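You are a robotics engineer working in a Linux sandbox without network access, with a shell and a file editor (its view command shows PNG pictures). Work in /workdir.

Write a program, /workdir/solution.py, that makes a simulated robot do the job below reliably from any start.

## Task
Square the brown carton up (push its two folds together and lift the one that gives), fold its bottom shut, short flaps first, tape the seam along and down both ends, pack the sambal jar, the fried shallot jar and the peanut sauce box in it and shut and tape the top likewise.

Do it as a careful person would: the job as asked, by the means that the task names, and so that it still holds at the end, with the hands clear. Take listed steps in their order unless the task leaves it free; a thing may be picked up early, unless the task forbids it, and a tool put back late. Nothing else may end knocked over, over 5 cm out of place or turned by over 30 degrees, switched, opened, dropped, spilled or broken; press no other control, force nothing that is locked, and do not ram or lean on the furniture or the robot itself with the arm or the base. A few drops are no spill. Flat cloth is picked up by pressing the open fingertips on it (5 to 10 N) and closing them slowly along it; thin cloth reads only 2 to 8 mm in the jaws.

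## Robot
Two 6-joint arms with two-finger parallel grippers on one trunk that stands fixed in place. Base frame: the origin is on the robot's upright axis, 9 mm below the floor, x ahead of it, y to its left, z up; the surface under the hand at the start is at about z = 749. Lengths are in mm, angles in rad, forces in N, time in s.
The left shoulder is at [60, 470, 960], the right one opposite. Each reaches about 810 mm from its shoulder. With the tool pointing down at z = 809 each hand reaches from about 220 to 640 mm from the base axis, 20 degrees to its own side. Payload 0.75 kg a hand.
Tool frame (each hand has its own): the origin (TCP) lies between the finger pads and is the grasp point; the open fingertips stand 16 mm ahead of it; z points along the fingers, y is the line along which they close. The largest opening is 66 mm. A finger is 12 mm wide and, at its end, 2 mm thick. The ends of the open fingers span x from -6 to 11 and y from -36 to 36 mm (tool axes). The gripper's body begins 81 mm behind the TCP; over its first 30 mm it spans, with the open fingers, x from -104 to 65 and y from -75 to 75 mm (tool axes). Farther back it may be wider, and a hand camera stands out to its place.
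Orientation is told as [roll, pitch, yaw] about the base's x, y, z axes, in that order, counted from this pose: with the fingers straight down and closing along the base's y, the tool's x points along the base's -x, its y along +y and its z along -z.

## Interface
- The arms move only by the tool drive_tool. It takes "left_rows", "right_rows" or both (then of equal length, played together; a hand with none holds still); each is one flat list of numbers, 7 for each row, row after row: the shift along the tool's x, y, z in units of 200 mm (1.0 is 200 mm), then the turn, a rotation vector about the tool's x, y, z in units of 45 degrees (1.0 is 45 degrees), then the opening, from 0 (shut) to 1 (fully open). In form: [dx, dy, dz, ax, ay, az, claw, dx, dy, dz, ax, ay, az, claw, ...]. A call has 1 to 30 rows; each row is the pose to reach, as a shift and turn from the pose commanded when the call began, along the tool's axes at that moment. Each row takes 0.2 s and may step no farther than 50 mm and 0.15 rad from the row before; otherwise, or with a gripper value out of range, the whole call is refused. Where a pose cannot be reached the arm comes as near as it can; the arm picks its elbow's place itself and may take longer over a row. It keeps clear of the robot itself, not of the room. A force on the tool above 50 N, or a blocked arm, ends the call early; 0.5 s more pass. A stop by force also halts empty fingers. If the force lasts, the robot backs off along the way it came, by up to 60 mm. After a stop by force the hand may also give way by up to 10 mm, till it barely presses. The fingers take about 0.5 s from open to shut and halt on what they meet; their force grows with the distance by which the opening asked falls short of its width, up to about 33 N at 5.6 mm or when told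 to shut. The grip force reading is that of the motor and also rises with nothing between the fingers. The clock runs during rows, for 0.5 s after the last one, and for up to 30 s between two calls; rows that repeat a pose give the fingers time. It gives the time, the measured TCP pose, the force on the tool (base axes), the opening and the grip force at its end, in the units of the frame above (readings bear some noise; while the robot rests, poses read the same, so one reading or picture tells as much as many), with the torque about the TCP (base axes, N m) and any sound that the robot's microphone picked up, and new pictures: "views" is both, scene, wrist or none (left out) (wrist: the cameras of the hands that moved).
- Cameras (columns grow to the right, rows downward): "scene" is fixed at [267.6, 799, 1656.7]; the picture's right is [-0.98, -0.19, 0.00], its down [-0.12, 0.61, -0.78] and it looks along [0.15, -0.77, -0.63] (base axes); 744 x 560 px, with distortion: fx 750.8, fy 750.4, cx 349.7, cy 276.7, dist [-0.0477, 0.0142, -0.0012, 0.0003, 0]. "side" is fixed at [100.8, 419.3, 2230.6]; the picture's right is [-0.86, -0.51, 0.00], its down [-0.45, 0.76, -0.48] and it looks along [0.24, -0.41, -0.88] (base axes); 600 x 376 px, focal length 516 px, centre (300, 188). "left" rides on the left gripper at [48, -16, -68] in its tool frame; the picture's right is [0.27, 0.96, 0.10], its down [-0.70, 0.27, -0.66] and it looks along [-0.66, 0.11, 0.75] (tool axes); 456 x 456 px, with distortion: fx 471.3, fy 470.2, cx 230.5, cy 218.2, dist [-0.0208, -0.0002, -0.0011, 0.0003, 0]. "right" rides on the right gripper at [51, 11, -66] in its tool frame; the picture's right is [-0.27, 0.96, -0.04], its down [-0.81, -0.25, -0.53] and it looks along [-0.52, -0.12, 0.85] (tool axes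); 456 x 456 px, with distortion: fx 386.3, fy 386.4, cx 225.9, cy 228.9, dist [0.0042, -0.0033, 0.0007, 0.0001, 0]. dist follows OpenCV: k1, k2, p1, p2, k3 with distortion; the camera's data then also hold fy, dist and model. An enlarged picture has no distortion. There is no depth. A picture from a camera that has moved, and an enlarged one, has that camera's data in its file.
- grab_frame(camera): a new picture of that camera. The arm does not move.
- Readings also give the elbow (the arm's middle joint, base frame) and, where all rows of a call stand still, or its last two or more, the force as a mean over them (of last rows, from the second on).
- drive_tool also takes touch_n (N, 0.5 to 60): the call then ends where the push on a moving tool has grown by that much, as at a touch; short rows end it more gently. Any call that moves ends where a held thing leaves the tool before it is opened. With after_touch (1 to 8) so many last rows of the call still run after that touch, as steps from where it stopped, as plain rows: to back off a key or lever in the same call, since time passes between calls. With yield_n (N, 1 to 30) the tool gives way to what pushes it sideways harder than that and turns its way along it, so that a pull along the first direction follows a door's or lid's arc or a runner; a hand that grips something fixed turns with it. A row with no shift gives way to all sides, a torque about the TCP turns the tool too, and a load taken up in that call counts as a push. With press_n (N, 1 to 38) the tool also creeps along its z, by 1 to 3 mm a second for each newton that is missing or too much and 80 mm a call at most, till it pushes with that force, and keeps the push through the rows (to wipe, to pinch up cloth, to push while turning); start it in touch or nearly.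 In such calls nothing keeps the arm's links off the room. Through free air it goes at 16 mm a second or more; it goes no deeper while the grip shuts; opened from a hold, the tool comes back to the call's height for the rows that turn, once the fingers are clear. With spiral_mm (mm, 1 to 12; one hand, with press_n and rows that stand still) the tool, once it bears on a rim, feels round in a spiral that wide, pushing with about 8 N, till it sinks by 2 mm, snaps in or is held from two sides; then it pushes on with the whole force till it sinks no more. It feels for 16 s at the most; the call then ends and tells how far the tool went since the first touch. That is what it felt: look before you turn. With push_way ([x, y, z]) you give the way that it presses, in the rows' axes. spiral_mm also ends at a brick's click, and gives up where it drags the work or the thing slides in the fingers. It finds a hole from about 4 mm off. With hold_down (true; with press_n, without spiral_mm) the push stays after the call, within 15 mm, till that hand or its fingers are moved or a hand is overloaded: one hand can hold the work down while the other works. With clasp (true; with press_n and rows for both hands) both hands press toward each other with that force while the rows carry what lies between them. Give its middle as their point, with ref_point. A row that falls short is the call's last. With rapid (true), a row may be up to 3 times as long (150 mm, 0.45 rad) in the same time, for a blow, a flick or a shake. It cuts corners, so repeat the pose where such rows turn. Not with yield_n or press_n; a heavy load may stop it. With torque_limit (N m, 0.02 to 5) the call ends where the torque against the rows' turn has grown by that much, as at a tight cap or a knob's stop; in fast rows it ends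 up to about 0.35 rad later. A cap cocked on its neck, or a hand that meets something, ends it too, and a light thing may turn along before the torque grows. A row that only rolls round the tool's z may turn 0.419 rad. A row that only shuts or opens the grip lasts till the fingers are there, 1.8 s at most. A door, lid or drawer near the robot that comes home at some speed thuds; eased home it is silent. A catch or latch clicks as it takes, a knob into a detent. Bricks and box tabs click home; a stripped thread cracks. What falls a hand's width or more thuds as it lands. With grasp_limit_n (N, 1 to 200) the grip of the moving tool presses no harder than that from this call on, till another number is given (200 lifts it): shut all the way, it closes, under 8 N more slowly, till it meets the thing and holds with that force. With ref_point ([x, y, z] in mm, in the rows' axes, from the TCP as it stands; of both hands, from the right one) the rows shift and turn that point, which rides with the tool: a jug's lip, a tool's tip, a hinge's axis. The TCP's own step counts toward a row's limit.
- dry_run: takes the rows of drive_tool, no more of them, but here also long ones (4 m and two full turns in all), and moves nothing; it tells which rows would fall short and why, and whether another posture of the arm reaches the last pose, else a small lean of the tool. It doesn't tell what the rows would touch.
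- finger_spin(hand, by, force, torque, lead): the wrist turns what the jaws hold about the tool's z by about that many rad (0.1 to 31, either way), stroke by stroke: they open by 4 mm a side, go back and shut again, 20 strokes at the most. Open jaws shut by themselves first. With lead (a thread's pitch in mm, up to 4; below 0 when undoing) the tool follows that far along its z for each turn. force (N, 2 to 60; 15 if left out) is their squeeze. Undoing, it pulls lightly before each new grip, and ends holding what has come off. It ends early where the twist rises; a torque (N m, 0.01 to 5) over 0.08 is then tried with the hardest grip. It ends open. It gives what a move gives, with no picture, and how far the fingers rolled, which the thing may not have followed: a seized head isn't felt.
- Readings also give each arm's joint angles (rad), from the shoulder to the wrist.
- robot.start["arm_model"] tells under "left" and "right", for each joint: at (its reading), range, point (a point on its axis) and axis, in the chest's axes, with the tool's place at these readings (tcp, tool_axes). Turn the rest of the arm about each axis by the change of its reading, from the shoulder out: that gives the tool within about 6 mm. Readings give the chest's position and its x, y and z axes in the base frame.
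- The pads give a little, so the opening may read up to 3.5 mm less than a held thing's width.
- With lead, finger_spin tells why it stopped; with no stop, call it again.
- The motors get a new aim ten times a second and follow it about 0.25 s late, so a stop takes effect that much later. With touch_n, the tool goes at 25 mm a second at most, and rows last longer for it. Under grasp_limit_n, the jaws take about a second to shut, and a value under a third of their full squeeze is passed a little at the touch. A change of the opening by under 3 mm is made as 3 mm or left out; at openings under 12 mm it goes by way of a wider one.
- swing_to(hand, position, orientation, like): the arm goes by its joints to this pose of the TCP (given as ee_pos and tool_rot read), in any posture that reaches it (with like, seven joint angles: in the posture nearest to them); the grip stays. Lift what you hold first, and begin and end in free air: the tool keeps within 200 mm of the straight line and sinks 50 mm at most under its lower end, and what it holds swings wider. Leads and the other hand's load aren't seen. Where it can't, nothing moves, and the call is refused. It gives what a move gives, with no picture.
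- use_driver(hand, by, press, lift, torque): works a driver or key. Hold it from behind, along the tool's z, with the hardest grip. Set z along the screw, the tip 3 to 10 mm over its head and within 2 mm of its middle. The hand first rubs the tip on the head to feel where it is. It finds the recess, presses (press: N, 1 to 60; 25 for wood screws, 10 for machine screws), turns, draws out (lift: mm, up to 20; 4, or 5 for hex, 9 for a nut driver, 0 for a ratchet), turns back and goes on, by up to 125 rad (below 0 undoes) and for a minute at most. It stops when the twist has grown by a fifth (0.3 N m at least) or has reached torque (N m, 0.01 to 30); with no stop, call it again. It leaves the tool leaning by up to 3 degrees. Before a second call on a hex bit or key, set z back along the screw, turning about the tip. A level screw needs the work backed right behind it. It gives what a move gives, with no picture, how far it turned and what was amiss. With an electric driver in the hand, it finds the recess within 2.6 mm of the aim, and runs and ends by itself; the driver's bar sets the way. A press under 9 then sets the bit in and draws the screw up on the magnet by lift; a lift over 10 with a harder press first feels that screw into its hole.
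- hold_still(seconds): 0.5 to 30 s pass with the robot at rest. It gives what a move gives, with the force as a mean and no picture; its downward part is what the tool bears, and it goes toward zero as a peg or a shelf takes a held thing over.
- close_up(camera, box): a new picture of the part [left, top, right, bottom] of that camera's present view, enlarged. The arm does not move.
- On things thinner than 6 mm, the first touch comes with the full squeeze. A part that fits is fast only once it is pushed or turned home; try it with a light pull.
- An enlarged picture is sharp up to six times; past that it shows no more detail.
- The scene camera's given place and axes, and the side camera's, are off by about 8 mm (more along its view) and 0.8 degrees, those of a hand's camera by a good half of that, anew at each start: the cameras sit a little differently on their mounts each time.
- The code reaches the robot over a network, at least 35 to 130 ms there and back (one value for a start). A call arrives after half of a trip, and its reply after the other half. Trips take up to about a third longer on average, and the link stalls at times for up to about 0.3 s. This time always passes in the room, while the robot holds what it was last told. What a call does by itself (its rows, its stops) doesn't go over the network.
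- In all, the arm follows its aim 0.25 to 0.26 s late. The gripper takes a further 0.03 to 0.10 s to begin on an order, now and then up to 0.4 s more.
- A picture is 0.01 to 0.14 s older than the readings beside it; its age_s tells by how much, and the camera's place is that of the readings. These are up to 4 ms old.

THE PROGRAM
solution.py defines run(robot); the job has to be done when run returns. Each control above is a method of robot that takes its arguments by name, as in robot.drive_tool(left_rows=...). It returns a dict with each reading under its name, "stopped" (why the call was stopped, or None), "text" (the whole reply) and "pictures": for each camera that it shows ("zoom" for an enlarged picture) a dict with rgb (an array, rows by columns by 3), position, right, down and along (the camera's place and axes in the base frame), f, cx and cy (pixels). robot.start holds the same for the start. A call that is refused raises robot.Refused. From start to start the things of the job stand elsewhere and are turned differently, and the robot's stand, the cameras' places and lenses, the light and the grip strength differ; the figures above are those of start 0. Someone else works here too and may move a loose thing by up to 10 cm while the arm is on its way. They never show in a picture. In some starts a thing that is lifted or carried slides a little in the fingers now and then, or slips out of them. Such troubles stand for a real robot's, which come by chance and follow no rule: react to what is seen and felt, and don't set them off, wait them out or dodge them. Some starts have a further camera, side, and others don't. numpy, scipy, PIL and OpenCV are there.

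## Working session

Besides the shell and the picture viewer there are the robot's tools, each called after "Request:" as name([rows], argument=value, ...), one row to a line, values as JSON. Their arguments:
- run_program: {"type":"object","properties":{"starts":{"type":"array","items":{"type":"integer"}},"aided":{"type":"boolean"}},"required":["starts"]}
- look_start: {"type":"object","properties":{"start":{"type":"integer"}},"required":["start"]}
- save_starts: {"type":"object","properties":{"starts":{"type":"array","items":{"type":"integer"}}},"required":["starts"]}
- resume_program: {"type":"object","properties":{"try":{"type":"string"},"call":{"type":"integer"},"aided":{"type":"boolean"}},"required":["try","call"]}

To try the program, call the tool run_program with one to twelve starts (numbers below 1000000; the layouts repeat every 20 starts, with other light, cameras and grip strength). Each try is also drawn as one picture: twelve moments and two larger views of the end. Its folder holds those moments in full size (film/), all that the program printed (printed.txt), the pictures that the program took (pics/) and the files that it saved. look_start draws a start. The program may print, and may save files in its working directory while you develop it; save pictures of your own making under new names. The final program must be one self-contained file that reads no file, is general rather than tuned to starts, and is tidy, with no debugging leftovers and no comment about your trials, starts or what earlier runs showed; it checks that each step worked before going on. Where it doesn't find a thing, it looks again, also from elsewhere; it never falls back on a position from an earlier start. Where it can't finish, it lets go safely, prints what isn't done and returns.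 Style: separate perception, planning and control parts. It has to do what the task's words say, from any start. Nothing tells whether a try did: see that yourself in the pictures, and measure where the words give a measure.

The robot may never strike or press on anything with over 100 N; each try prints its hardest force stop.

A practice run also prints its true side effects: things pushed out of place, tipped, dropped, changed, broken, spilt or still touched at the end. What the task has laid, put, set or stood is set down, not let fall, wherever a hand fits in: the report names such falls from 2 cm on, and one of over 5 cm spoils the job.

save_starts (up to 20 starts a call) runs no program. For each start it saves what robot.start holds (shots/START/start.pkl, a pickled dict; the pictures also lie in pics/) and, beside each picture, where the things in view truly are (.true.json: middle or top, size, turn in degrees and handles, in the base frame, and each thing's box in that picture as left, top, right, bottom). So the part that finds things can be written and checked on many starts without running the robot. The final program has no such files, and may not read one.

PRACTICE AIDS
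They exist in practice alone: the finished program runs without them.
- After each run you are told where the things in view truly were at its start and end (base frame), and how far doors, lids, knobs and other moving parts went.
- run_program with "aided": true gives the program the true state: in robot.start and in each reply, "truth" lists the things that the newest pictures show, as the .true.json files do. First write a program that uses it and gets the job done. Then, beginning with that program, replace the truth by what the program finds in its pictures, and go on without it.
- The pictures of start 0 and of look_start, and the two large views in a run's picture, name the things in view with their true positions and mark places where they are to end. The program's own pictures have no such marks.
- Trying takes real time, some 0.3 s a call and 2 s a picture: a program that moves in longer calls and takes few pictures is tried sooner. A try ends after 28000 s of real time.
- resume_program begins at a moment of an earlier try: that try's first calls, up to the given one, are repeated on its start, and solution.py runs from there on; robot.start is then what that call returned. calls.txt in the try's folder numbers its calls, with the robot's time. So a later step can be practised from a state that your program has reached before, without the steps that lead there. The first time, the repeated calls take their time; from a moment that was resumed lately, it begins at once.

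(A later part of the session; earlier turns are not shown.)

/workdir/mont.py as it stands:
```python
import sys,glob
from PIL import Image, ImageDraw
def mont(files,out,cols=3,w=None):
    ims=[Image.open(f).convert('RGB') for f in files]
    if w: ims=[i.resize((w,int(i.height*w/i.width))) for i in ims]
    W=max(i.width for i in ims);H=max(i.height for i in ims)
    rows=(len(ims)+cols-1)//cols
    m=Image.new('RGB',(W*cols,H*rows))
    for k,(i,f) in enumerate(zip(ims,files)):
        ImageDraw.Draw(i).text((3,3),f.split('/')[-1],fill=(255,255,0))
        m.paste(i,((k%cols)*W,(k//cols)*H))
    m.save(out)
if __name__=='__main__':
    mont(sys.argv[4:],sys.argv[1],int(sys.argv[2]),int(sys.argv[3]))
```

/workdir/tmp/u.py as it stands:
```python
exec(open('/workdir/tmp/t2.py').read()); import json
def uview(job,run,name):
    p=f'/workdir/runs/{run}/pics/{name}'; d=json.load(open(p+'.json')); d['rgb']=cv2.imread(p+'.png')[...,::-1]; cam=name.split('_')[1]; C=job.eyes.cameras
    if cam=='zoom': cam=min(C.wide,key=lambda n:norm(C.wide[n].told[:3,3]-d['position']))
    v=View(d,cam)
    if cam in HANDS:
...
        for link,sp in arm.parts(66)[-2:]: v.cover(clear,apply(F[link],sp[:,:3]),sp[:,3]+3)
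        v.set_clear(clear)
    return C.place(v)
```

View /workdir/tmp/v.png

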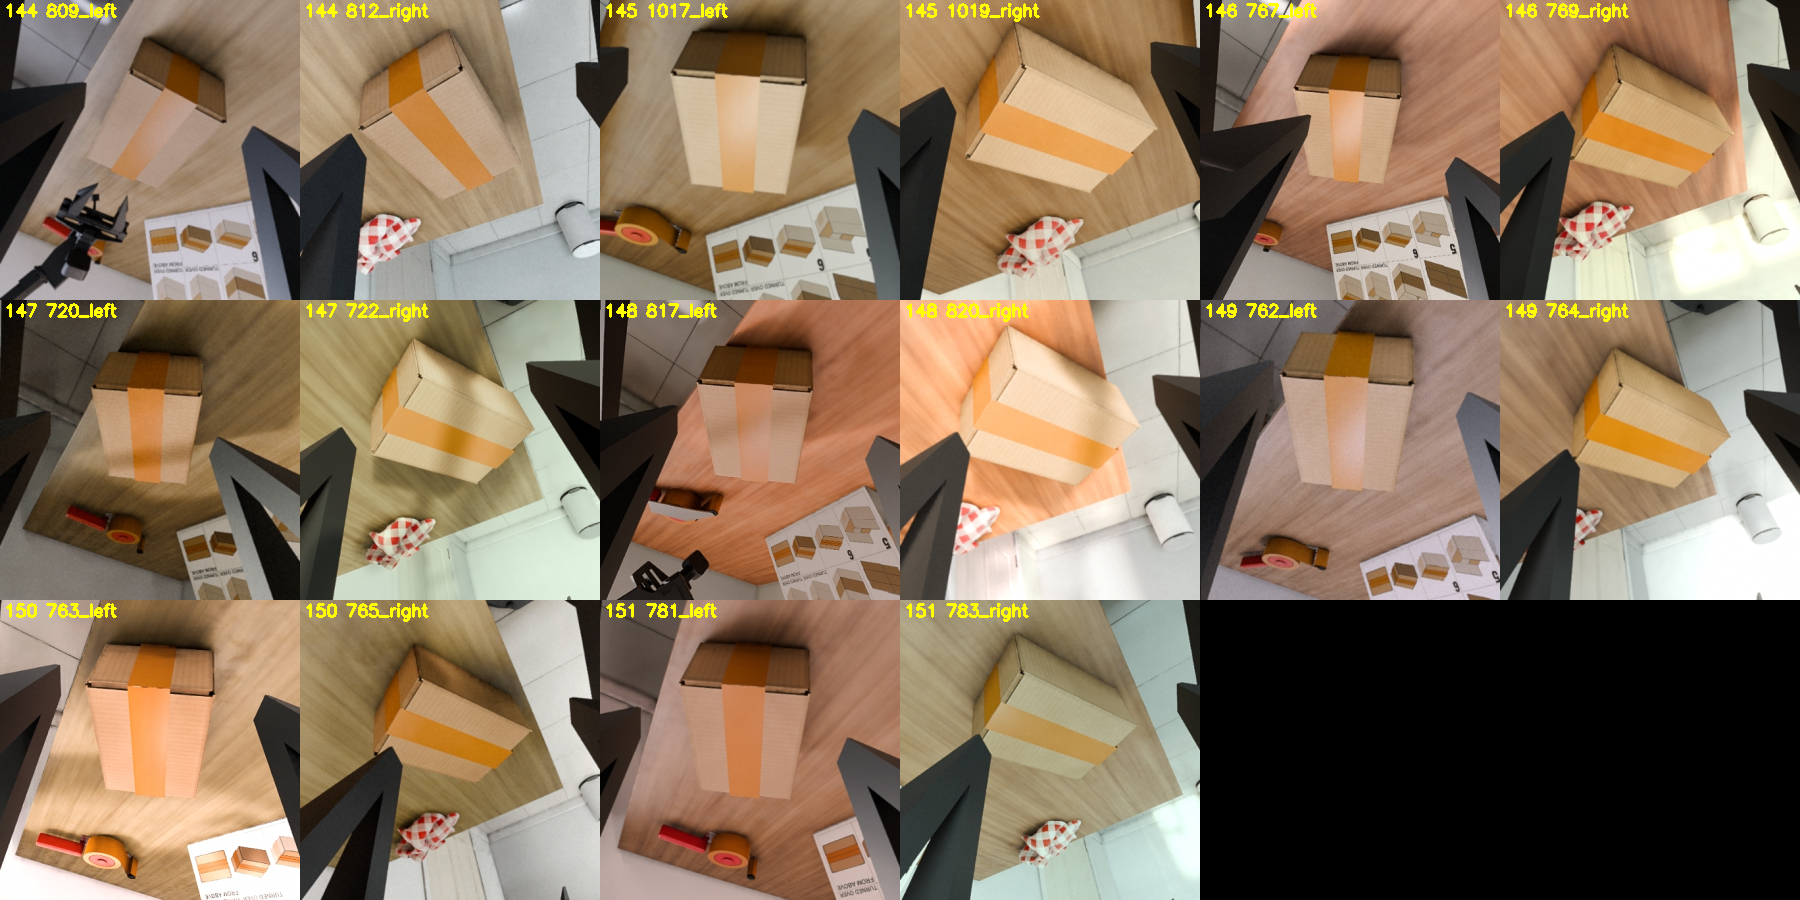

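View /workdir/tmp/v2.png

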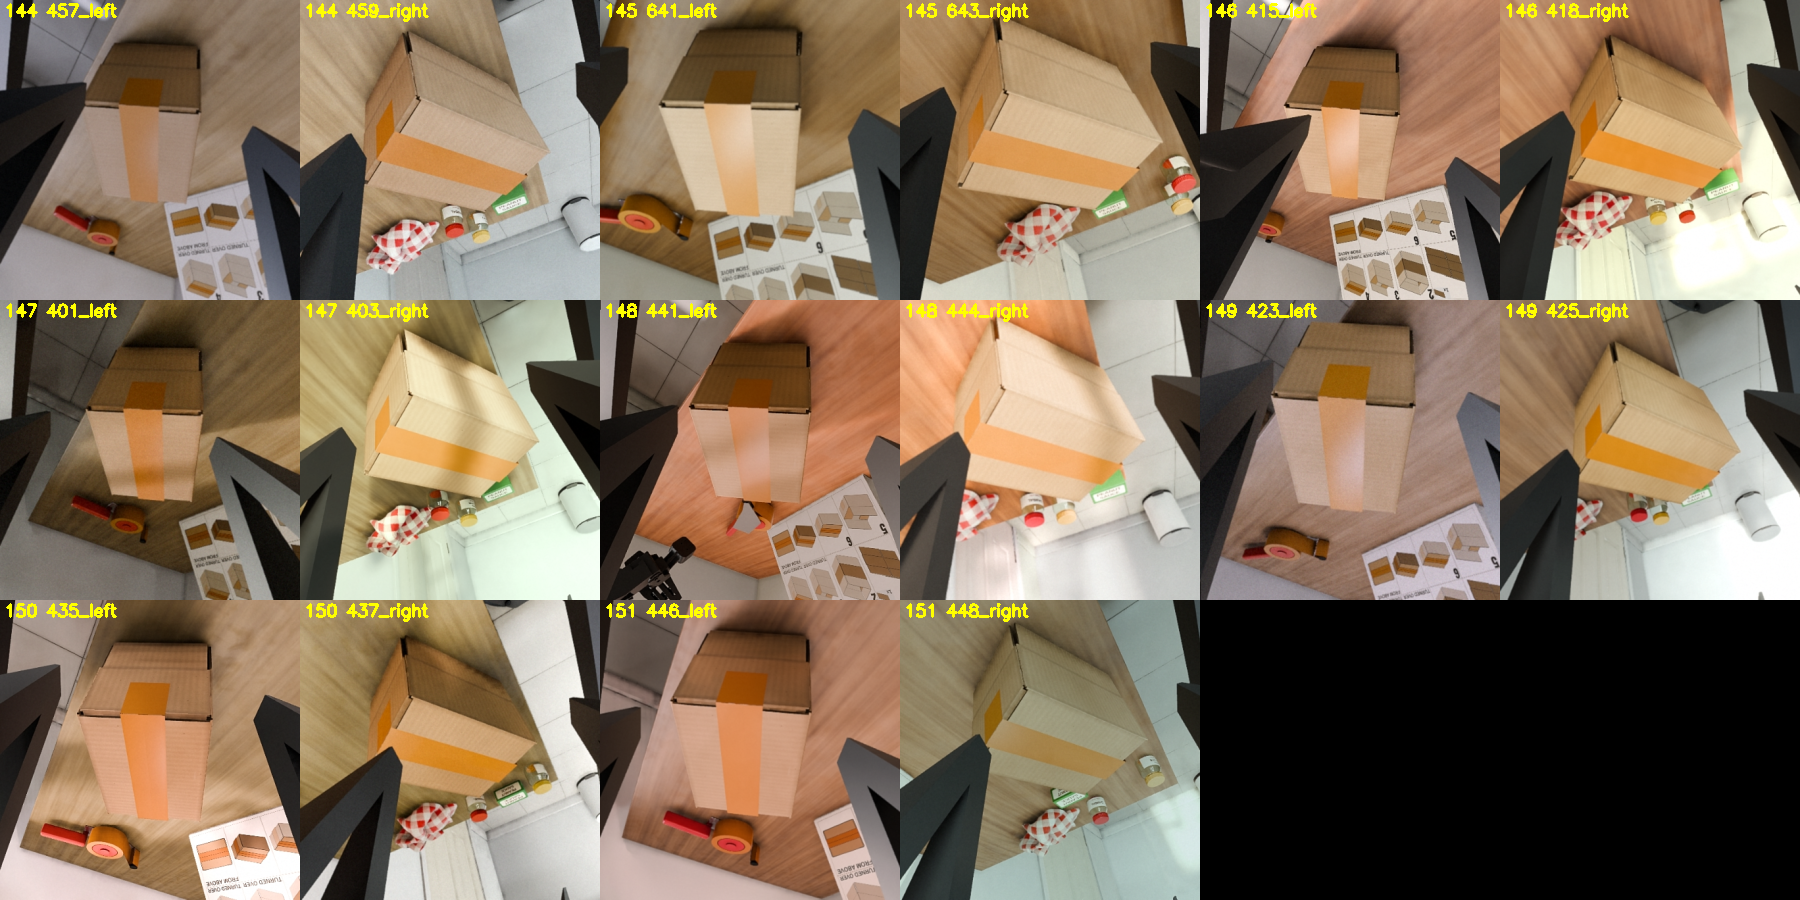

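View /workdir/runs/088_start148/film.png

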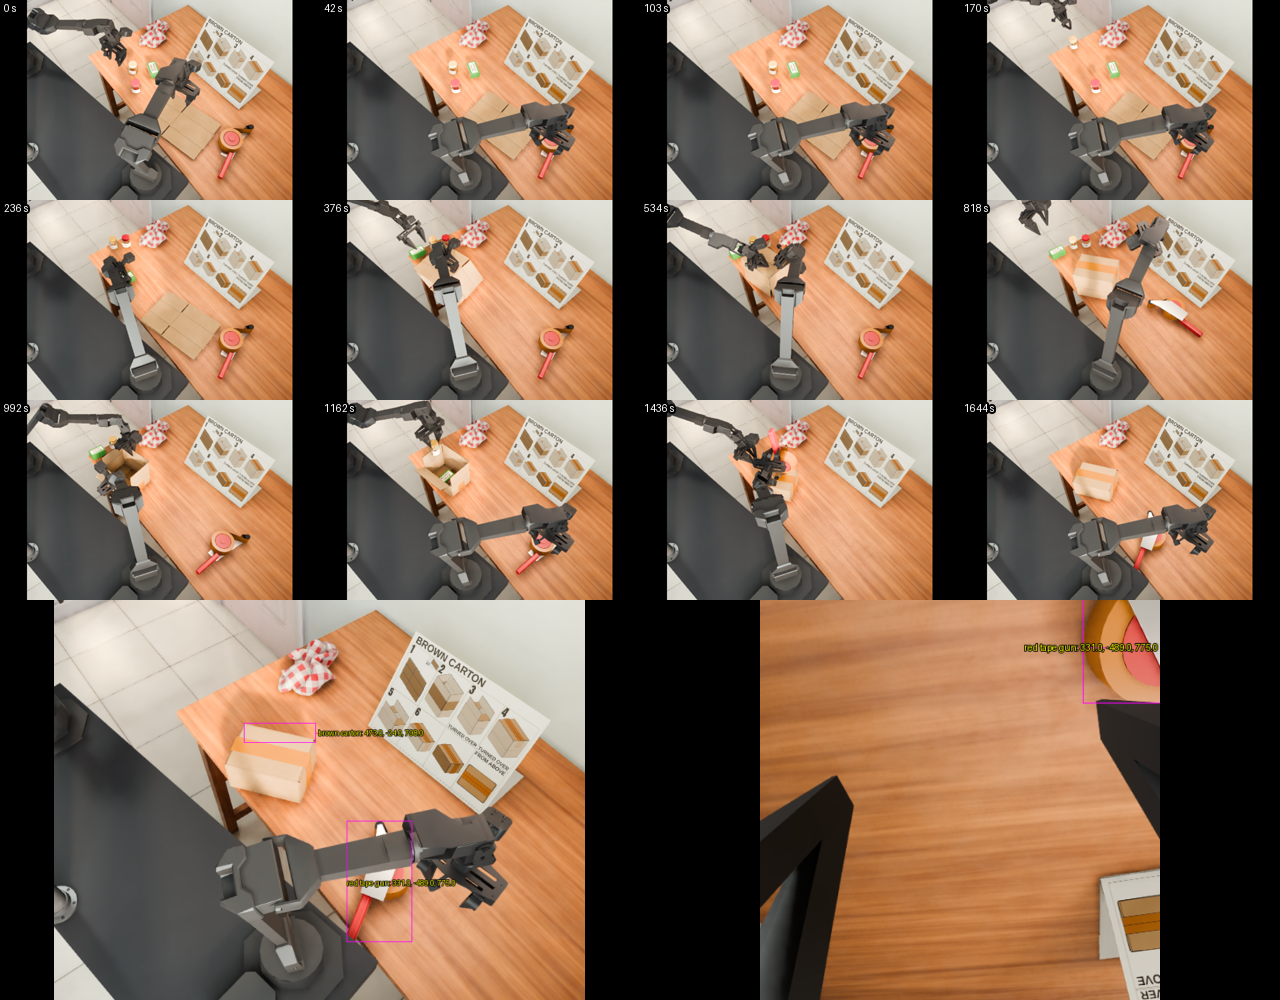

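```bash
cd /workdir && ls src; cat f.sh h.sh b.sh; sed -n 2883,3046p solution.py; grep -n "gun" solution.py | grep -n "def \|not to be seen"
```

```text
a_geometry.py
b_kinematics.py
c_control.py
d_vision.py
dev.py
e2_wire.py
e2x_table.py
e_calib.py
f_model.py
g_route.py
h2_eyes.py
h_plan.py
i_skills.py
j_job.py
#!/bin/bash
cd /workdir
cat src/a_geometry.py src/b_kinematics.py src/c_control.py src/f_model.py src/d_vision.py src/e_calib.py src/e2*.py src/g_route.py src/h_plan.py src/h2*.py src/i_skills.py src/j_job.py > solution.py; python3 -m py_compile solution.py
#!/bin/bash
# offline build (does not touch solution.py)
cd /workdir; echo "RESUME=None; STOP=None" > tmp/cfg0.py
cat src/a_geometry.py src/b_kinematics.py src/c_control.py src/f_model.py src/d_vision.py src/e_calib.py src/e2*.py src/g_route.py src/h_plan.py src/h2*.py src/i_skills.py src/j_job.py src/dev.py tmp/cfg0.py exp/real.py > tmp/harness.py
#!/bin/bash
# b.sh harness.py [resume state path or -] [stop step]
cd /workdir; R=None; [ -n "$2" ] && [ "$2" != - ] && R="'$2'"; echo "RESUME=$R; STOP=${3:-None}" > tmp/cfg.py
cat src/a_geometry.py src/b_kinematics.py src/c_control.py src/f_model.py src/d_vision.py src/e_calib.py src/e2*.py src/g_route.py src/h_plan.py src/h2*.py src/i_skills.py src/j_job.py src/dev.py tmp/cfg.py $1 2>/dev/null > solution.py; python3 -m py_compile solution.py
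    TRIES = 8

    def __init__(self, robot):
        self.rig = Rig(robot)
        self.eyes = Eyes(self.rig)
        self.scene, self.skills = self.eyes.scene, Skills(self.rig, self.eyes)
        self.seams, self.nudge = 0, 0

    def steps(self):
        """Each step's name, the test that tells whether it is done, and what does it."""
        scene = self.scene
        return [("find the things", lambda: scene.corner is not None, self.survey),
                ("set the goods aside", lambda: not plan_parking(scene, self.rig.arms["left"]), self.set_goods_aside),
                ("square the carton up", lambda: abs(scene.carton.skew) < rad(14), self.square_up),
                ("stand it bottom up", lambda: scene.carton.standing(), self.turn_bottom_up),
                ("fold its bottom shut", lambda: scene.carton.folded(), self.fold),
                ("tape its bottom", lambda: self.seams > 0, self.tape),
                ("stand it upright", lambda: scene.carton.shut(LOWER), self.turn_upright),
                ("open its top", lambda: scene.carton.flaps[UPPER, NEAR] < rad(-30), self.open_up),
                ("pack the jars and the box", lambda: not scene.loose_goods(), self.pack),
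                ("fold its top shut", lambda: scene.carton.folded(), self.fold),
                ("tape its top", lambda: self.seams > 1, self.tape),
                ("put the tape gun back", lambda: close_to(scene.gun.pose, scene.gun_home, 25, 15), self.put_gun_back),
                ("take the hands clear", lambda: all(close_to(self.rig.tool(h), REST[h], 50, 30) for h in HANDS), self.stand_clear)]

    def achieve(self, name, done, act):
        self.nudge = 0
        for attempt in range(self.TRIES):
            if done():
                return
            try:
                act()
            except Trouble as trouble:
                print(f"Trying to {name}: {trouble}")
                self.nudge = NUDGES[attempt % len(NUDGES)] if isinstance(trouble, OutOfReach) else 0
                self.skills.back_off()
                if self.scene.corner is not None:
                    self.eyes.review()
        require(done(), f"{self.TRIES} tries to {name} failed")

    def survey(self):
        for hand in HANDS:
            self.rig.restart(hand)
        self.eyes.survey()

    def set_goods_aside(self, *anyway):
        """Move the goods out of the work zone and to the left hand, which packs them."""
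        scene, skills = self.scene, self.skills
        self.eyes.rest("right")
        for there in plan_parking(scene, self.rig.arms["left"], *anyway):
            plan = plan_carry(skills.space("left", there.name), scene.goods[there.name], there)
            for _ in range(3):
                if plan.rating < .12:
                    self.bring_nearer(there.name)
                    plan = plan_carry(skills.space("left", there.name), scene.goods[there.name], there)
            skills.carry(plan)
        self.eyes.find_goods()

    def bring_nearer(self, name):
        plan = plan_handover(self.scene, {h: self.skills.space(h, name) for h in HANDS}, self.scene.goods[name])
        if plan:
            self.eyes.rest(OTHER[plan.hand])
            self.skills.carry(plan)
        else:
            require(name == BOX, f"neither hand reaches the {name}")
            self.skills.pull_box()
            self.eyes.find_box()
        self.eyes.rest("right")

    def set_gun_aside(self):
        """See to it that the gun lies on its plate, out of the work zone."""
        for _ in range(6):
            if self.scene.gun.quarters:
                self.skills.roll_gun()
            elif close_to(goal := plan_gun_aside(self.scene), self.scene.gun.pose, 15, 10):
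                return
            else:
                self.skills.slide_gun(goal)
            self.eyes.find_gun()
        raise Trouble("the tape gun does not come to lie as it should")

    def bring_carton(self, place, distance=25, degrees=9):
        """See to it that the carton is near a place. If a hand has just failed to reach its work, move it a little anyway."""
        scene = self.scene
        self.set_gun_aside()
        goal = station(np.add(place, self.nudge), scene.table)
        for _ in range(4):
            if close_to(scene.carton.base(scene.table), goal, distance, degrees) and not (scene.carton.askew() or self.nudge):
                return
            self.nudge = 0
            if scene.carton.skew > rad(70):
                self.eyes.rest("left")
                self.skills.drag_carton(goal)
            else:
                self.skills.shift_carton(goal @ inv(scene.carton.base(scene.table)) @ scene.carton.pose)
            self.eyes.find_carton()
        raise Trouble("the carton does not get to its place")

    def square_up(self):
        self.bring_carton(SQUARING)
        self.skills.square_carton()
        self.eyes.find_carton()

    def turn_bottom_up(self):
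        self.skills.clasp_carton(station(FOLDING, self.scene.table + Carton.RIM), [-np.pi / 2], 40, (UP, 10 * Y))
        self.eyes.find_carton()

    def fold(self):
        self.bring_carton(FOLDING)
        if self.scene.packed and self.scene.carton.jammed():
            self.skills.straighten_far_flap()
            self.eyes.find_carton()
            self.bring_carton(FOLDING)
        self.skills.fold_flaps()
        self.eyes.find_carton()

    def tape(self):
        """Tape the upper seam, unless an attempt that was cut short has done so."""
        if not (self.scene.carton.shut(UPPER) and self.eyes.check_tape()):
            self.bring_carton(TAPING, 14, 4)
            heard_whole = self.skills.tape_seam()
            self.eyes.find_gun()
            self.eyes.find_carton()
            require(self.scene.carton.shut(UPPER), "the tape does not hold the flaps down")
            require(heard_whole or self.eyes.check_tape(), "the tape has a gap")
        self.seams += 1

    def turn_upright(self):
        self.bring_carton(TAPING)
        goal = station(FOLDING, self.scene.table + Carton.OUTER[2]) @ spin(0, np.pi)
        self.skills.clasp_carton(goal, [np.pi, -np.pi], 40, (Y, -15 * UP))
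        self.scene.carton = self.scene.carton.turned_over()
        self.eyes.find_carton()

    def open_up(self):
        self.bring_carton(FOLDING)
        self.skills.open_near_flap()
        self.eyes.find_carton()

    def pack(self):
        scene = self.scene
        for name in SLOTS:
            if name not in scene.packed:
                self.bring_carton(FOLDING)
                self.eyes.rest("right")
                good = scene.goods[name]
                plan = plan_packing(self.skills.space("left", name, opening=56), scene.carton, good)
                if plan.pick.rating > .05 and not good.fallen():
                    self.skills.carry(plan)
                    self.eyes.find_packed(name)
                elif not scene.carton.contains(good):
                    self.set_goods_aside(name)
                    return
                scene.packed.append(name)
                self.eyes.find_carton()

    def put_gun_back(self):
        self.bring_carton(FOLDING)
        self.skills.slide_gun(self.scene.gun_home)
        self.eyes.find_gun()

    def stand_clear(self):
        self.eyes.rest(*HANDS)

6:1418:def fit_gun(sight, gun):
8:1424:def find_gun(views, place, half):
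12:1434:def find_fallen_gun(views, place, half):
17:1444:def find_roller(view, gun):
20:1891:def gun_room(pose, boxes):
21:1895:def plan_gun_aside(scene):
27:2145:def gun_lift(gun, table, ease):
31:2160:def plan_gun_roll(space, gun, table):
38:2173:def gun_by_carton(scene):
40:2177:def plan_gun_slide(scene, space, goal):
51:2199:def plan_gun_lift(space, gun, table):
57:2346:    def find_gun(self, views=()):
62:2388:    def check_gun(self):
72:2715:    def grip_gun(self, reach, mass):
82:2730:    def leave_gun(self, pose):
84:2735:    def slide_gun(self, goal):
89:2742:    def roll_gun(self):
109:2952:    def set_gun_aside(self):
119:3039:    def put_gun_back(self):
```

```bash
cd /workdir && P=runs/088_start148/pics; python3 mont.py tmp/w.png 4 450 $P/825_right.png $P/826_zoom.png $P/827_zoom.png $P/829_right.png $P/830_zoom.png $P/832_right.png $P/835_right.png $P/817_left.png; tail -32 runs/088_start148/calls.txt; cat tmp/rp.py
```

```text
751 1488.7 s drive_tool
752 1489.9 s drive_tool
753 1491.5 s drive_tool
754 1493.9 s drive_tool
755 1494.7 s swing_to
756 1495.9 s drive_tool
757 1497.5 s drive_tool
758 1498.3 s swing_to
759 1501.1 s drive_tool
760 1502.7 s drive_tool
761 1502.8 s grab_frame
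762 1507.1 s drive_tool
763 1508.7 s drive_tool
764 1508.8 s grab_frame
765 1508.9 s close_up
766 1509.0 s close_up
767 1519.5 s drive_tool
768 1519.6 s grab_frame
769 1519.7 s close_up
770 1519.8 s close_up
771 1552.4 s drive_tool
772 1552.5 s grab_frame
773 1552.7 s close_up
774 1581.8 s drive_tool
775 1581.9 s grab_frame
776 1610.3 s drive_tool
777 1610.4 s grab_frame
778 1635.9 s drive_tool
779 1636.7 s swing_to
780 1637.5 s swing_to
781 1641.1 s drive_tool
782 1644.4 s drive_tool
# replay the survey of an unaided run from its pictures
exec(open('/workdir/tmp/u.py').read()); import sys
class R0:
    class Refused(Exception): pass
    def __init__(s,n): s.start=pickle.load(open(f'/workdir/shots/{n}/start.pkl','rb'))
def names(run,a,b): return sorted((os.path.basename(p)[:-4] for p in glob.glob(f'/workdir/runs/{run}/pics/*.png') if a<=int(os.path.basename(p).split('_')[0])<=b),key=lambda n:int(n.split('_')[0]))
def replay(run,cal,sur):
    job=Job(R0(run.split('start')[1])); C=job.eyes.cameras; sc=job.scene
    for h in HANDS: q=job.rig.arms[h].joints(REST[h]); job.rig.drives[h].goal=q
    N=names(run,*cal); V=[uview(job,run,n) for n in N]
    pose=find_blank(V[:2],sc.table)
    pose,good=calibrate(C,V[2:],pose)
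    if not sur: print([(n,v.camera,v in good,np.round(BLANK.agreement(C.place(v),pose),2).tolist()) for n,v in zip(N[2:],V[2:])])
    job.wide0=dict(C.wide),dict(C.fix)
    sc.table,sc.carton=pose[2,3],Carton.lying(pose@shift(-Blank.OFFSET*X),Blank.SKEW)
    if sur:
        count={v.camera for v in good}
        W=[w for w in (uview(job,run,n) for n in names(run,*sur)) if w.camera in count]
        job.rig.joints=lambda h:job.rig.drives[h].goal
        for w in W:
            if w.camera not in HANDS: C.mask_robot(w)
        del job.rig.joints
        job.eyes.find_goods(W); job.eyes.find_gun(W)
        things=[sc.carton.base(sc.table),sc.gun.pose,*(g.pose for g in sc.goods.values())]
        sc.corner=find_table_corner(W,np.array(things)[:,:3,3])
        known=[sc.carton.bounds(),*sc.gun.boxes(),*(g.box() for g in sc.goods.values())]
        sc.fixtures=find_fixtures(W+[v for v in good if v.camera in HANDS],sc.corner,known); job.W=W+good
    return job
def mviews(job,run,N):
    """views, with the arms masked where the last hand views had them"""
    V=[uview(job,run,n) for n in N]; job.rig.joints=lambda h:job.rig.drives[h].goal
    for v in V:
        if v.camera in HANDS: job.rig.drives[v.camera].goal=v.joints
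        job.eyes.cameras.mask_robot(v)
    del job.rig.joints
    return V
def cs(c): return c and (ints(c.pose[:3,3]),round(deg(heading(c.pose[:,0])),1),round(deg(c.skew),1),ints(deg(c.flaps[0])),ints(deg(c.flaps[1])))
```

View /workdir/tmp/w.png

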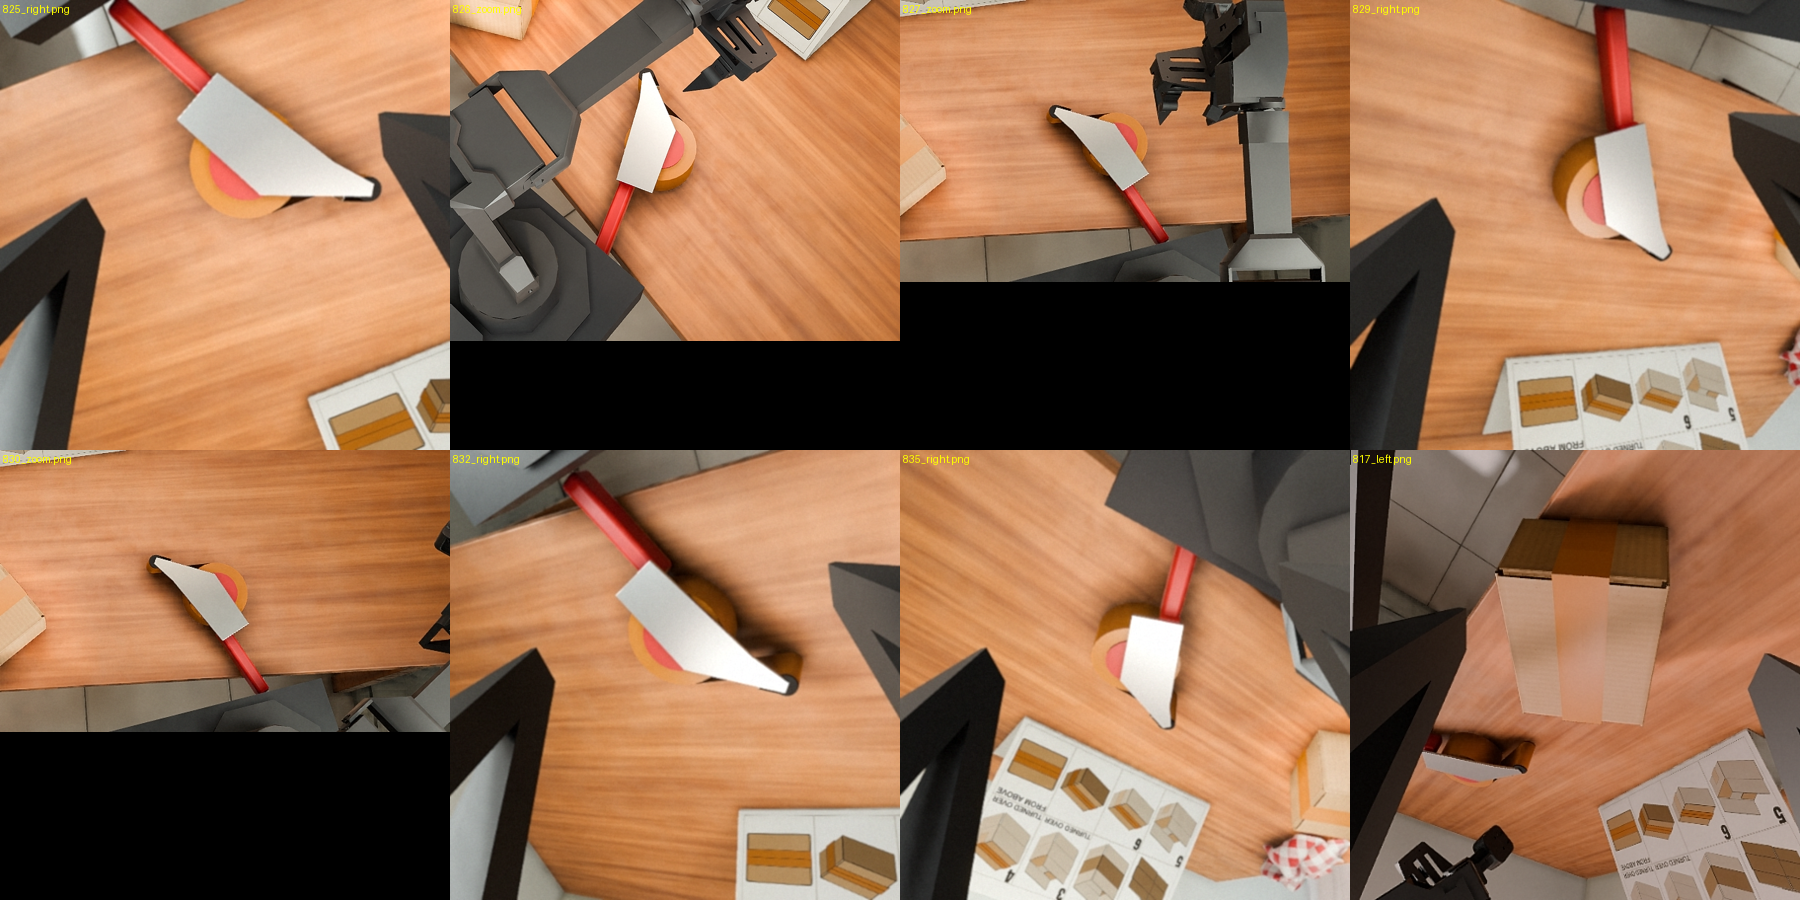

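```bash
cd /workdir && sed -n 727,770p solution.py; sed -n 1418,1443p solution.py; sed -n 2318,2400p solution.py; sed -n 1629,1637p solution.py; sed -n 1885,1921p solution.py; sed -n 2140,2205p solution.py; sed -n 2715,2783p solution.py; cat tmp/u.py
```

```text
@dataclass
class Gun:
    """The tape gun. As it lies on its plate, its frame is under its middle, with x from handle to head.

    After a fall it may rest rolled about that x by some quarter turns.
    """
    pose: np.ndarray
    quarters: int = 0

    ROLLER, ROLLER_RADIUS = vec(141.5, -49.5, 29), 12.
    ROLL, ROLL_RADIUS = vec(36, 9.5, 0), 54.
    TAPE = 48.                       # its width
    MASS, BALANCE = .4, vec(25, 0, 29)
    GRASP = tips_at(vec(-38, -18, 22), TOOL_DOWN)
    HANDLE = Box.spanning((-153, -28.5, 13), (-22, -7, 44))

    @classmethod
    def rests(cls, base):
        """The gun in each way it can rest on a level frame: on either side, on its roller, or at any pitch on its roll's rim."""
        ways = [(0, np.eye(4)), (2, shift(58 * UP)), (3, shift(45 * UP) @ spin(1, rad(-6.4)))]
        ways += [(1, shift(cls.ROLL_RADIUS * UP) @ spin(1, pitch) @ shift(-cls.ROLL[0], 0, cls.ROLL[1]))
                 for pitch in rad(np.linspace(-21.5, 49, 10))]
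        return [cls(base @ pose @ spin(0, -quarters * np.pi / 2), quarters) for quarters, pose in ways]

    def base(self, table):
        return planar(*self.pose[:2, 3], table, heading(self.pose[:, 0]))

    def boxes(self):
        spans = [((-18, -45, 0), (90, 64, 56)), ((80, -62, 0), (154, -10, 58)), ((-153, -30, 0), (-18, -6, 46))]
        return [Box.spanning(*span, self.pose) for span in spans]

    def spheres(self):
        spheres = np.r_[[(*(self.ROLL + 32 * along(a) + 29 * UP), 30) for a in np.arange(8) * np.pi / 4],
                        *[beads((135, -42, z, 20), (105, -28, z, 22), 2) for z in (14, 44)],
                        beads((-140, -18, 29, 20), (-30, -18, 29, 20), 6)]
        return np.c_[apply(self.pose, spheres[:, :3]), spheres[:, 3]]


def inside(corner, points):
    """How far points lie inside the table's edges that meet in its near left corner."""
    return (apply(inv(corner), points)[..., :2] * [1, -1]).min(-1)


def fit_gun(sight, gun):
    def make(v):
        return moved(replace(gun, pose=gun.pose @ about(Gun.ROLL, v[3] * (gun.quarters == 1) * UP)), *v[:3])
    return sight.fit(make, vec(10, 10, .1, .1))


def find_gun(views, place, half):
    """The tape gun, found by its roll within some half widths of a place on the table, or None."""
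    plan = Plan(place + 55 * UP, half, 3.)
    rims = np.concatenate([ring_edges(np.eye(4), 0, radius, 48) for radius in (37, Gun.ROLL_RADIUS)])
    _, roll, _ = plan.match(sum(plan.edge_field(view, 3) for view in views), edge_pattern(rims[:, 0], rims[:, 1]), [0])
    sight = Sight(views, roll[:3, 3])
    guns = [Gun(roll @ spin(2, yaw) @ shift(-Gun.ROLL - 55 * UP)) for yaw in rad(np.arange(0, 360, 2))]
    return surest(sight, [fit_gun(sight, max(guns, key=lambda gun: sight.likeness(Wire(gun), 3)))], .65)


def find_fallen_gun(views, place, half):
    """The tape gun however it rests, found by its red handle within some half widths of a place on the table, or None."""
    place = find_colour(views, place, half, lambda red, yellow: red > .4 + np.maximum(yellow, .4))
    sight, found = Sight(views, place), []
    for gun in Gun.rests(shift(place)):
        for rough in sight.candidates(gun, (170, 170), rad(np.arange(0, 360, 5)), 5, 1 if gun.quarters == 1 else 3):
            found.append(fit_gun(sight, sight.candidates(rough, (9, 9), rad([-2, 0, 2]), 2, 1)[0]))
    return surest(sight, found, .65)


            self.find_jars(jars, views)

    def find_jars(self, names, views):
        scene = self.scene
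        others = [good.box() for good in scene.goods.values() if good.name not in names]
        enough = itertools.count(.68, -.06)      # each look that misses a jar makes it likelier that it lies on its side

        def find(views):
            for fallen in (None, next(enough)):
                jars = [jar for jar in find_jars(views, vec(*GOODS_AREA[0], scene.table), GOODS_AREA[1], fallen)
                        if all(box.distance(jar.box().pose[:3, 3]) > 10 for box in others)]
                if len(jars) >= len(names):
                    return sorted(sorted(jars, key=scene.carton.contains)[:len(names)], key=lambda jar: -redness(views, jar))
            return None

        for name, jar in zip(names, self._search(" or the ".join(names), "left", self._last_place(names), find, views)):
            scene.goods[name] = replace(jar, name=name)

    def find_box(self, views=()):
        find = functools.partial(find_box, place=vec(*GOODS_AREA[0], self.scene.table), half=GOODS_AREA[1])
        self.scene.goods[BOX] = self._search(BOX, "left", self._last_place([BOX]), find, views)

    def find_packed(self, name):
        """Find a good in the carton, where it was set down."""
        good, others = self.scene.goods[name], self.scene.boxes("table", name)
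        self.scene.goods[name] = self._search(
            name, "left", good.pose[:3, 3], lambda views: find_near(Sight(views, good.pose[:3, 3], others), good))

    def find_gun(self, views=()):
        scene = self.scene
        place = vec(*(scene.gun.pose[:2, 3] if scene.gun else GUN_AREA[0]), scene.table)

        def find(views):
            return find_gun(views, place, GUN_AREA[1]) or find_fallen_gun(views, place, (250, 250))

        scene.gun = self._search("tape gun", "right", place, find, views)

    def find_carton(self):
        """Find the carton and its shape: as it is meant to be now, or as it was last seen."""
        scene = self.scene
        middle = scene.carton.bounds().pose[:3, 3]
        for turn, tilt, distance in ((72, 42, 430), (45, 30, 520), (95, 25, 480)):
            views = [view for hand in HANDS
                     for view in self._look(hand, middle, lean(along(END[hand] * rad(turn)), rad(tilt)), distance)]
            views += self._overview(middle, 230)
            carton = views and find_carton(views, [scene.carton, self.last_carton], scene.boxes("table", "carton"))
            if carton:
                scene.carton, self.last_carton = carton, copy.deepcopy(carton)
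                return
        raise Trouble("the carton is not to be seen")

    def review(self):
        self.find_carton()
        self.find_goods()
        self.find_gun()

    # ---- A last look from close by, before a hand takes hold

    def _confirm(self, name, thing, views):
        """A thing as some views have it. One that they miss is doubted, unless it has since been found in the same place."""
        found = find_near(Sight(views, thing.pose[:3, 3]), thing)
        if found is None and (name not in self.doubted or gap(self.doubted[name], thing.pose)[0] > 8):
            self.doubted[name] = thing.pose
            raise Trouble(f"the {name} is not where it was")
        return found or thing

    def check_good(self, name, hand):
        self.scene.goods[name] = self._confirm(name, self.scene.goods[name], [self.cameras.take(hand)])
        return self.scene.goods[name]

    def check_gun(self):
        self.scene.gun = self._confirm("tape gun", self.scene.gun, [self.cameras.take("right")])
        return self.scene.gun

    def check_carton(self, *hands):
        carton = self.scene.carton
        self._confirm("carton", carton, [*map(self.cameras.take, hands), *self._overview(carton.pose[:3, 3], 230)])

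    def check_hold(self):
        """The right hand's pose on the gun that hangs from it, as the left hand sees the roller."""
        view, gun = self.cameras.take("left"), Gun(self.rig.tool("right") @ inv(Gun.GRASP))
        off = find_roller(view, gun)
        require(off is not None and abs(self.rig.twist("right")) < rad(4), "the gun hangs askew in the fingers")
# Until the table is surveyed, the arms keep high over it, and higher still over its back.
TABLE_HEIGHT = 741.
UNSURVEYED = [Box.spanning((150, -1200, 0), (1500, 900, 850)), Box.spanning((620, -800, 0), (1500, 400, 1040))]
# The parts of the table (middle, half widths) in which things are looked for.
GOODS_AREA, GUN_AREA = ((470, 120), (290, 420)), ((460, -520), (290, 420))
# Places (x, y) at which the hands look in the survey, and the headings of their looks in degrees.
SURVEY = {"left": [(350, 420, 20), (560, 420, 50), (600, 240, -20), (430, 80, -40)],
          "right": [(420, -640, -20), (600, -380, 0), (580, -120, 40)]}

    worth = -5 * np.log(sum(np.exp(-room / 5) for room in rooms)) - 4 * moves
    places = [found[k][1] for found, k in zip(options, np.unravel_index(worth.argmax(), worth.shape))]
    return sorted((there for there in places if there is not scene.goods[there.name]),
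                  key=lambda there: (not there.round, norm(scene.goods[there.name].pose[:3, 3] - arm.shoulder)))


def gun_room(pose, boxes):
    return min(room_round(box, boxes) for box in Gun(pose).boxes())


def plan_gun_aside(scene):
    """The nearest pose toward the right arm's side at which the gun is out of the work zone."""
    poses = [blend(scene.gun.pose, station(GUN_AT_EASE, scene.table), t) for t in (0, .4, .6, .8, 1)]
    zone = work_zone(scene.table)
    return max(poses, key=lambda pose: min(15, gun_room(pose, zone)))


def plan_drag(scene, goal):
    """Poses of the flat carton's middle as its base goes to a pose, turning it where there is room.

    It turns with the fingertips only while it slides, so a short way is drawn out into loops.
    """
    start, middle, boxes = scene.carton.base(scene.table), shift(BLANK.OFFSET * X), scene.boxes("table", "carton")
    distance, angle = gap(start @ middle, goal @ middle)
    loops = max(0, int(np.ceil((400 * angle - distance) / 110)))

    def way(lateness):
        return [frame(blend(start, goal, t ** lateness)[:3, :3],
                      blend(start @ middle, goal @ middle, t)[:3, 3] + 18 * (along(np.pi * (2 * loops * t + .5)) - Y))
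                for t in np.linspace(0, 1, 9 + 8 * loops)]

    def room(poses):
        return sum(min(20, room_round(Box(pose, vec(*BLANK.HALF, 10)), boxes)) for pose in poses)

    return max(map(way, (1, 3, .5)), key=room)


    """Tool pose that hangs the gun over the seam, with its roller's axis at a place along the carton and a height."""
    R = np.c_[-UP, X, -Y] @ spin(2, -pitch)[:3, :3]
    return carton.pose @ frame(R, vec(place, 0, height) - R @ Gun.ROLLER)


def gun_lift(gun, table, ease):
    """Poses of the gun from lying to hanging from its handle.

    Lifted flat it would tip in the fingers, so it is first slid toward where the arm is at
    ease, and stood up on its roll's rim.
    """
    spot = blend(gun.pose, station(GUN_AT_EASE, table), ease)

    def rolled(angle, height):
        return shift(height * UP) @ spot @ about(Gun.ROLL + Gun.ROLL_RADIUS * Y, -rad(angle) * X)

    return [gun.pose, *map(rolled, (0, 20, 45, 70, 85), (0, -3, -3, -1, 60)),
            rolled(90, 170) @ about(Gun.GRASP[:3, 3], rad(60) * UP)]


def plan_gun_roll(space, gun, table):
    """The way down to a fallen gun's handle and on with it, rolling it on its edge till it tips a quarter turn toward its plate."""
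    edge, turns = {1: ((64, 6), (58, 45)), 2: ((64, 54), (82, 76)), 3: ((-62, 3), (-55, -42))}[gun.quarters]
    edge, downs = vec(Gun.ROLL[0], *edge), (-gun.pose[2, :3], -spin(0, gun.quarters * np.pi / 2)[:3, 2])
    here, ways = planar(*apply(gun.pose, edge)[:2], table, heading(gun.pose[:, 0])), []
    for ease, turn, down, x in itertools.product((0, .5, 1), rad(turns), downs, (-X, X)):
        pivot, grasp = blend(here, station(GUN_ROLLING, table), ease), tips_at(vec(-62, -18, 29) + 8 * down, aim(down, x=x))
        poses = [gun.pose @ grasp, pivot @ inv(here) @ gun.pose @ grasp]
        poses += [pivot @ spin(0, t * turn - gun.quarters * np.pi / 2) @ shift(-edge) @ grasp for t in (.3, .65, 1)]
        ways.append([poses[0] @ shift(-60 * UP), *poses, shift(10 * UP) @ poses[-1] @ shift(-55 * UP)])
    return best_reach(space, ways, 6)


def gun_by_carton(scene):
    return bool(gun_room(scene.gun.pose, scene.carton.panels()) < 50)


def plan_gun_slide(scene, space, goal):
    """The way down to the gun's handle and on with it over the table toward a level frame, as far as one hold takes it.

    Where the gun lies far off or by the carton, the hand leans, takes the handle's end, or first draws it away.
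    """
    def room(path):
        return sum(min(10, gun_room(pose, others), inside(scene.corner, pose[:3, 3]) - 30) for pose in path[1:])

    gun, others, reaches = scene.gun, scene.boxes("table", "gun"), []
    base, steps = gun.base(goal[2, 3]), [far * along(yaw) for far in (70, 150) for yaw in rad([-135, -90, 180, -45])]
    path = max(([gun.pose, *(blend(shift(step) @ base, goal, t) @ inv(base) @ gun.pose for t in np.linspace(0, 1, 6))]
                for step in [0 * X] + steps * gun_by_carton(scene)), key=room)
    forward, outward = base[:3, 0], gun.pose[:3, 3] - space.arm.shoulder
    leans = [-UP, *(lean(toward, tilt) for tilt in rad([25, 45]) for toward in (forward, -forward)), lean(outward, rad(35))]
    for count, z, x, side in itertools.product((7, 5, 3), leans, (-38, -85, -130), (1, -1)):
        grasp = inv(gun.pose) @ tips_at(apply(gun.pose, (x, -18, 29)) - 7 * UP, aim(z, y=side * base[:3, 1]))
        reaches.append(best_reach(space, [[shift(70 * UP) @ gun.pose @ grasp, *(pose @ grasp for pose in path[:count])]], 10))
        if reaches[-1].rating > .2:
            break
    return max(reaches, key=lambda reach: reach.rating)


def plan_gun_lift(space, gun, table):
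    """The way down to the gun and on with it until it hangs."""
    reaches = []
    for ease in (0, .35, .7, 1):
        poses = [pose @ Gun.GRASP for pose in gun_lift(gun, table, ease)]
        reaches.append(best_reach(space, [[shift(70 * UP) @ poses[0], *poses]], 15))
    return max(reaches, key=lambda reach: min(reach.rating, .6))
    def grip_gun(self, reach, mass):
        """Shut the right hand on the gun's handle, by a reach that was planned for the gun as last seen."""
        rig, scene = self.rig, self.scene
        grasp = inv(scene.gun.pose) @ reach.poses[1]
        self.begin("right", reach, 44 if mass else 56)
        rig.settle("right")
        gun = self.eyes.check_gun()
        if scene.gun_home is None:
            scene.gun_home = gun.pose
        rig.move({"right": [shift(z * UP) @ gun.pose @ grasp for z in (50, 0)]}, 50)
        width = rig.grip("right")
        rig.take("right", gun.spheres(), mass, *apply(gun.pose, [Gun.BALANCE, Gun.ROLLER]))
        require(15 < width < (28 if mass else 40), "the fingers missed the gun's handle")
        scene.in_hand = "gun"

    def leave_gun(self, pose):
        self.rig.release("right", self.rig.opening("right") + 22)
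        self.scene.gun, self.scene.in_hand = replace(self.scene.gun, pose=pose), None
        self.rig.move_by("right", 70 * UP)

    def slide_gun(self, goal):
        """Slide the gun over the table toward a level frame."""
        gun, reach = self.scene.gun, plan_gun_slide(self.scene, self.space("right", "gun", opening=56), goal)
        self.grip_gun(reach, 0)
        self.rig.move({"right": reach.poses[2:]}, 80)
        self.leave_gun(reach.poses[-1] @ inv(reach.poses[1]) @ gun.pose)

    def roll_gun(self):
        """Tip the fallen gun a quarter turn toward lying as it should, or else slide it to where that can be done."""
        rig, scene = self.rig, self.scene
        reach = plan_gun_roll(self.space("right", "gun", opening=44), scene.gun, scene.table)
        if reach.rating < .05 or gun_by_carton(scene):
            self.slide_gun(station(GUN_ROLLING, scene.table))
            return
        self.begin("right", reach, OPENING)
        rig.settle("right")
        rig.move({"right": reach.poses[1]}, 50)
        require(15 < rig.grip("right") < 38, "the fingers missed the gun's handle")
        rig.move({"right": reach.poses[2:-1]}, 60)
        rig.release("right", 58)
        rig.move({"right": reach.poses[-1]}, 40)

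    def tape_seam(self):
        """Pick the gun up till it hangs from the right hand, tape the upper seam and lay the gun down again.

        The left hand holds the carton till the gun is away, or tape that is not cut would drag it along.
        """
        rig, scene = self.rig, self.scene
        lift = plan_gun_lift(self.space("right", "gun", opening=44), scene.gun, scene.table)
        self.grip_gun(lift, Gun.MASS)
        rig.move({"right": lift.poses[2:]}, 90)
        require(rig.holds("right"), "the gun slipped from the fingers")
        hanging = rig.drives["right"].goal
        try:
            whole = self.run_tape()
        except Trouble:
            with contextlib.suppress(Trouble):
                rig.relax("right")
                rig.move_by("right", 70 * UP, 60)
            raise
        finally:
            if rig.holds("right"):
                travel(rig, "right", hanging, scene.boxes(), 150)
                rig.move({"right": lift.poses[:0:-1]}, 80)
                self.leave_gun(lift.poses[1] @ inv(Gun.GRASP))
        rig.relax("left")
        rig.move_by("left", 70 * UP)
        return whole

exec(open('/workdir/tmp/t2.py').read()); import json
def uview(job,run,name):
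    p=f'/workdir/runs/{run}/pics/{name}'; d=json.load(open(p+'.json')); d['rgb']=cv2.imread(p+'.png')[...,::-1]; cam=name.split('_')[1]; C=job.eyes.cameras
    if cam=='zoom': cam=min(C.wide,key=lambda n:norm(C.wide[n].told[:3,3]-d['position']))
    v=View(d,cam)
    if cam in HANDS:
        arm=job.rig.arms[cam]; P=v.told@inv(C.on_tool[cam]); pass
        v.joints=arm._joints(shift(-arm.shoulder)@P,None); C.place(v); clear=np.ones(v.rgb.shape[:2],np.uint8); F=arm.links(v.joints)
        for link,sp in arm.parts(66)[-2:]: v.cover(clear,apply(F[link],sp[:,:3]),sp[:,3]+3)
        v.set_clear(clear)
    return C.place(v)
```

Request:
save_starts(starts=[148])

```text
shots/148: start.pkl, pics/000_scene.true.json, pics/000_right.true.json, pics/000_left.true.json, pics/000_side.true.json
```

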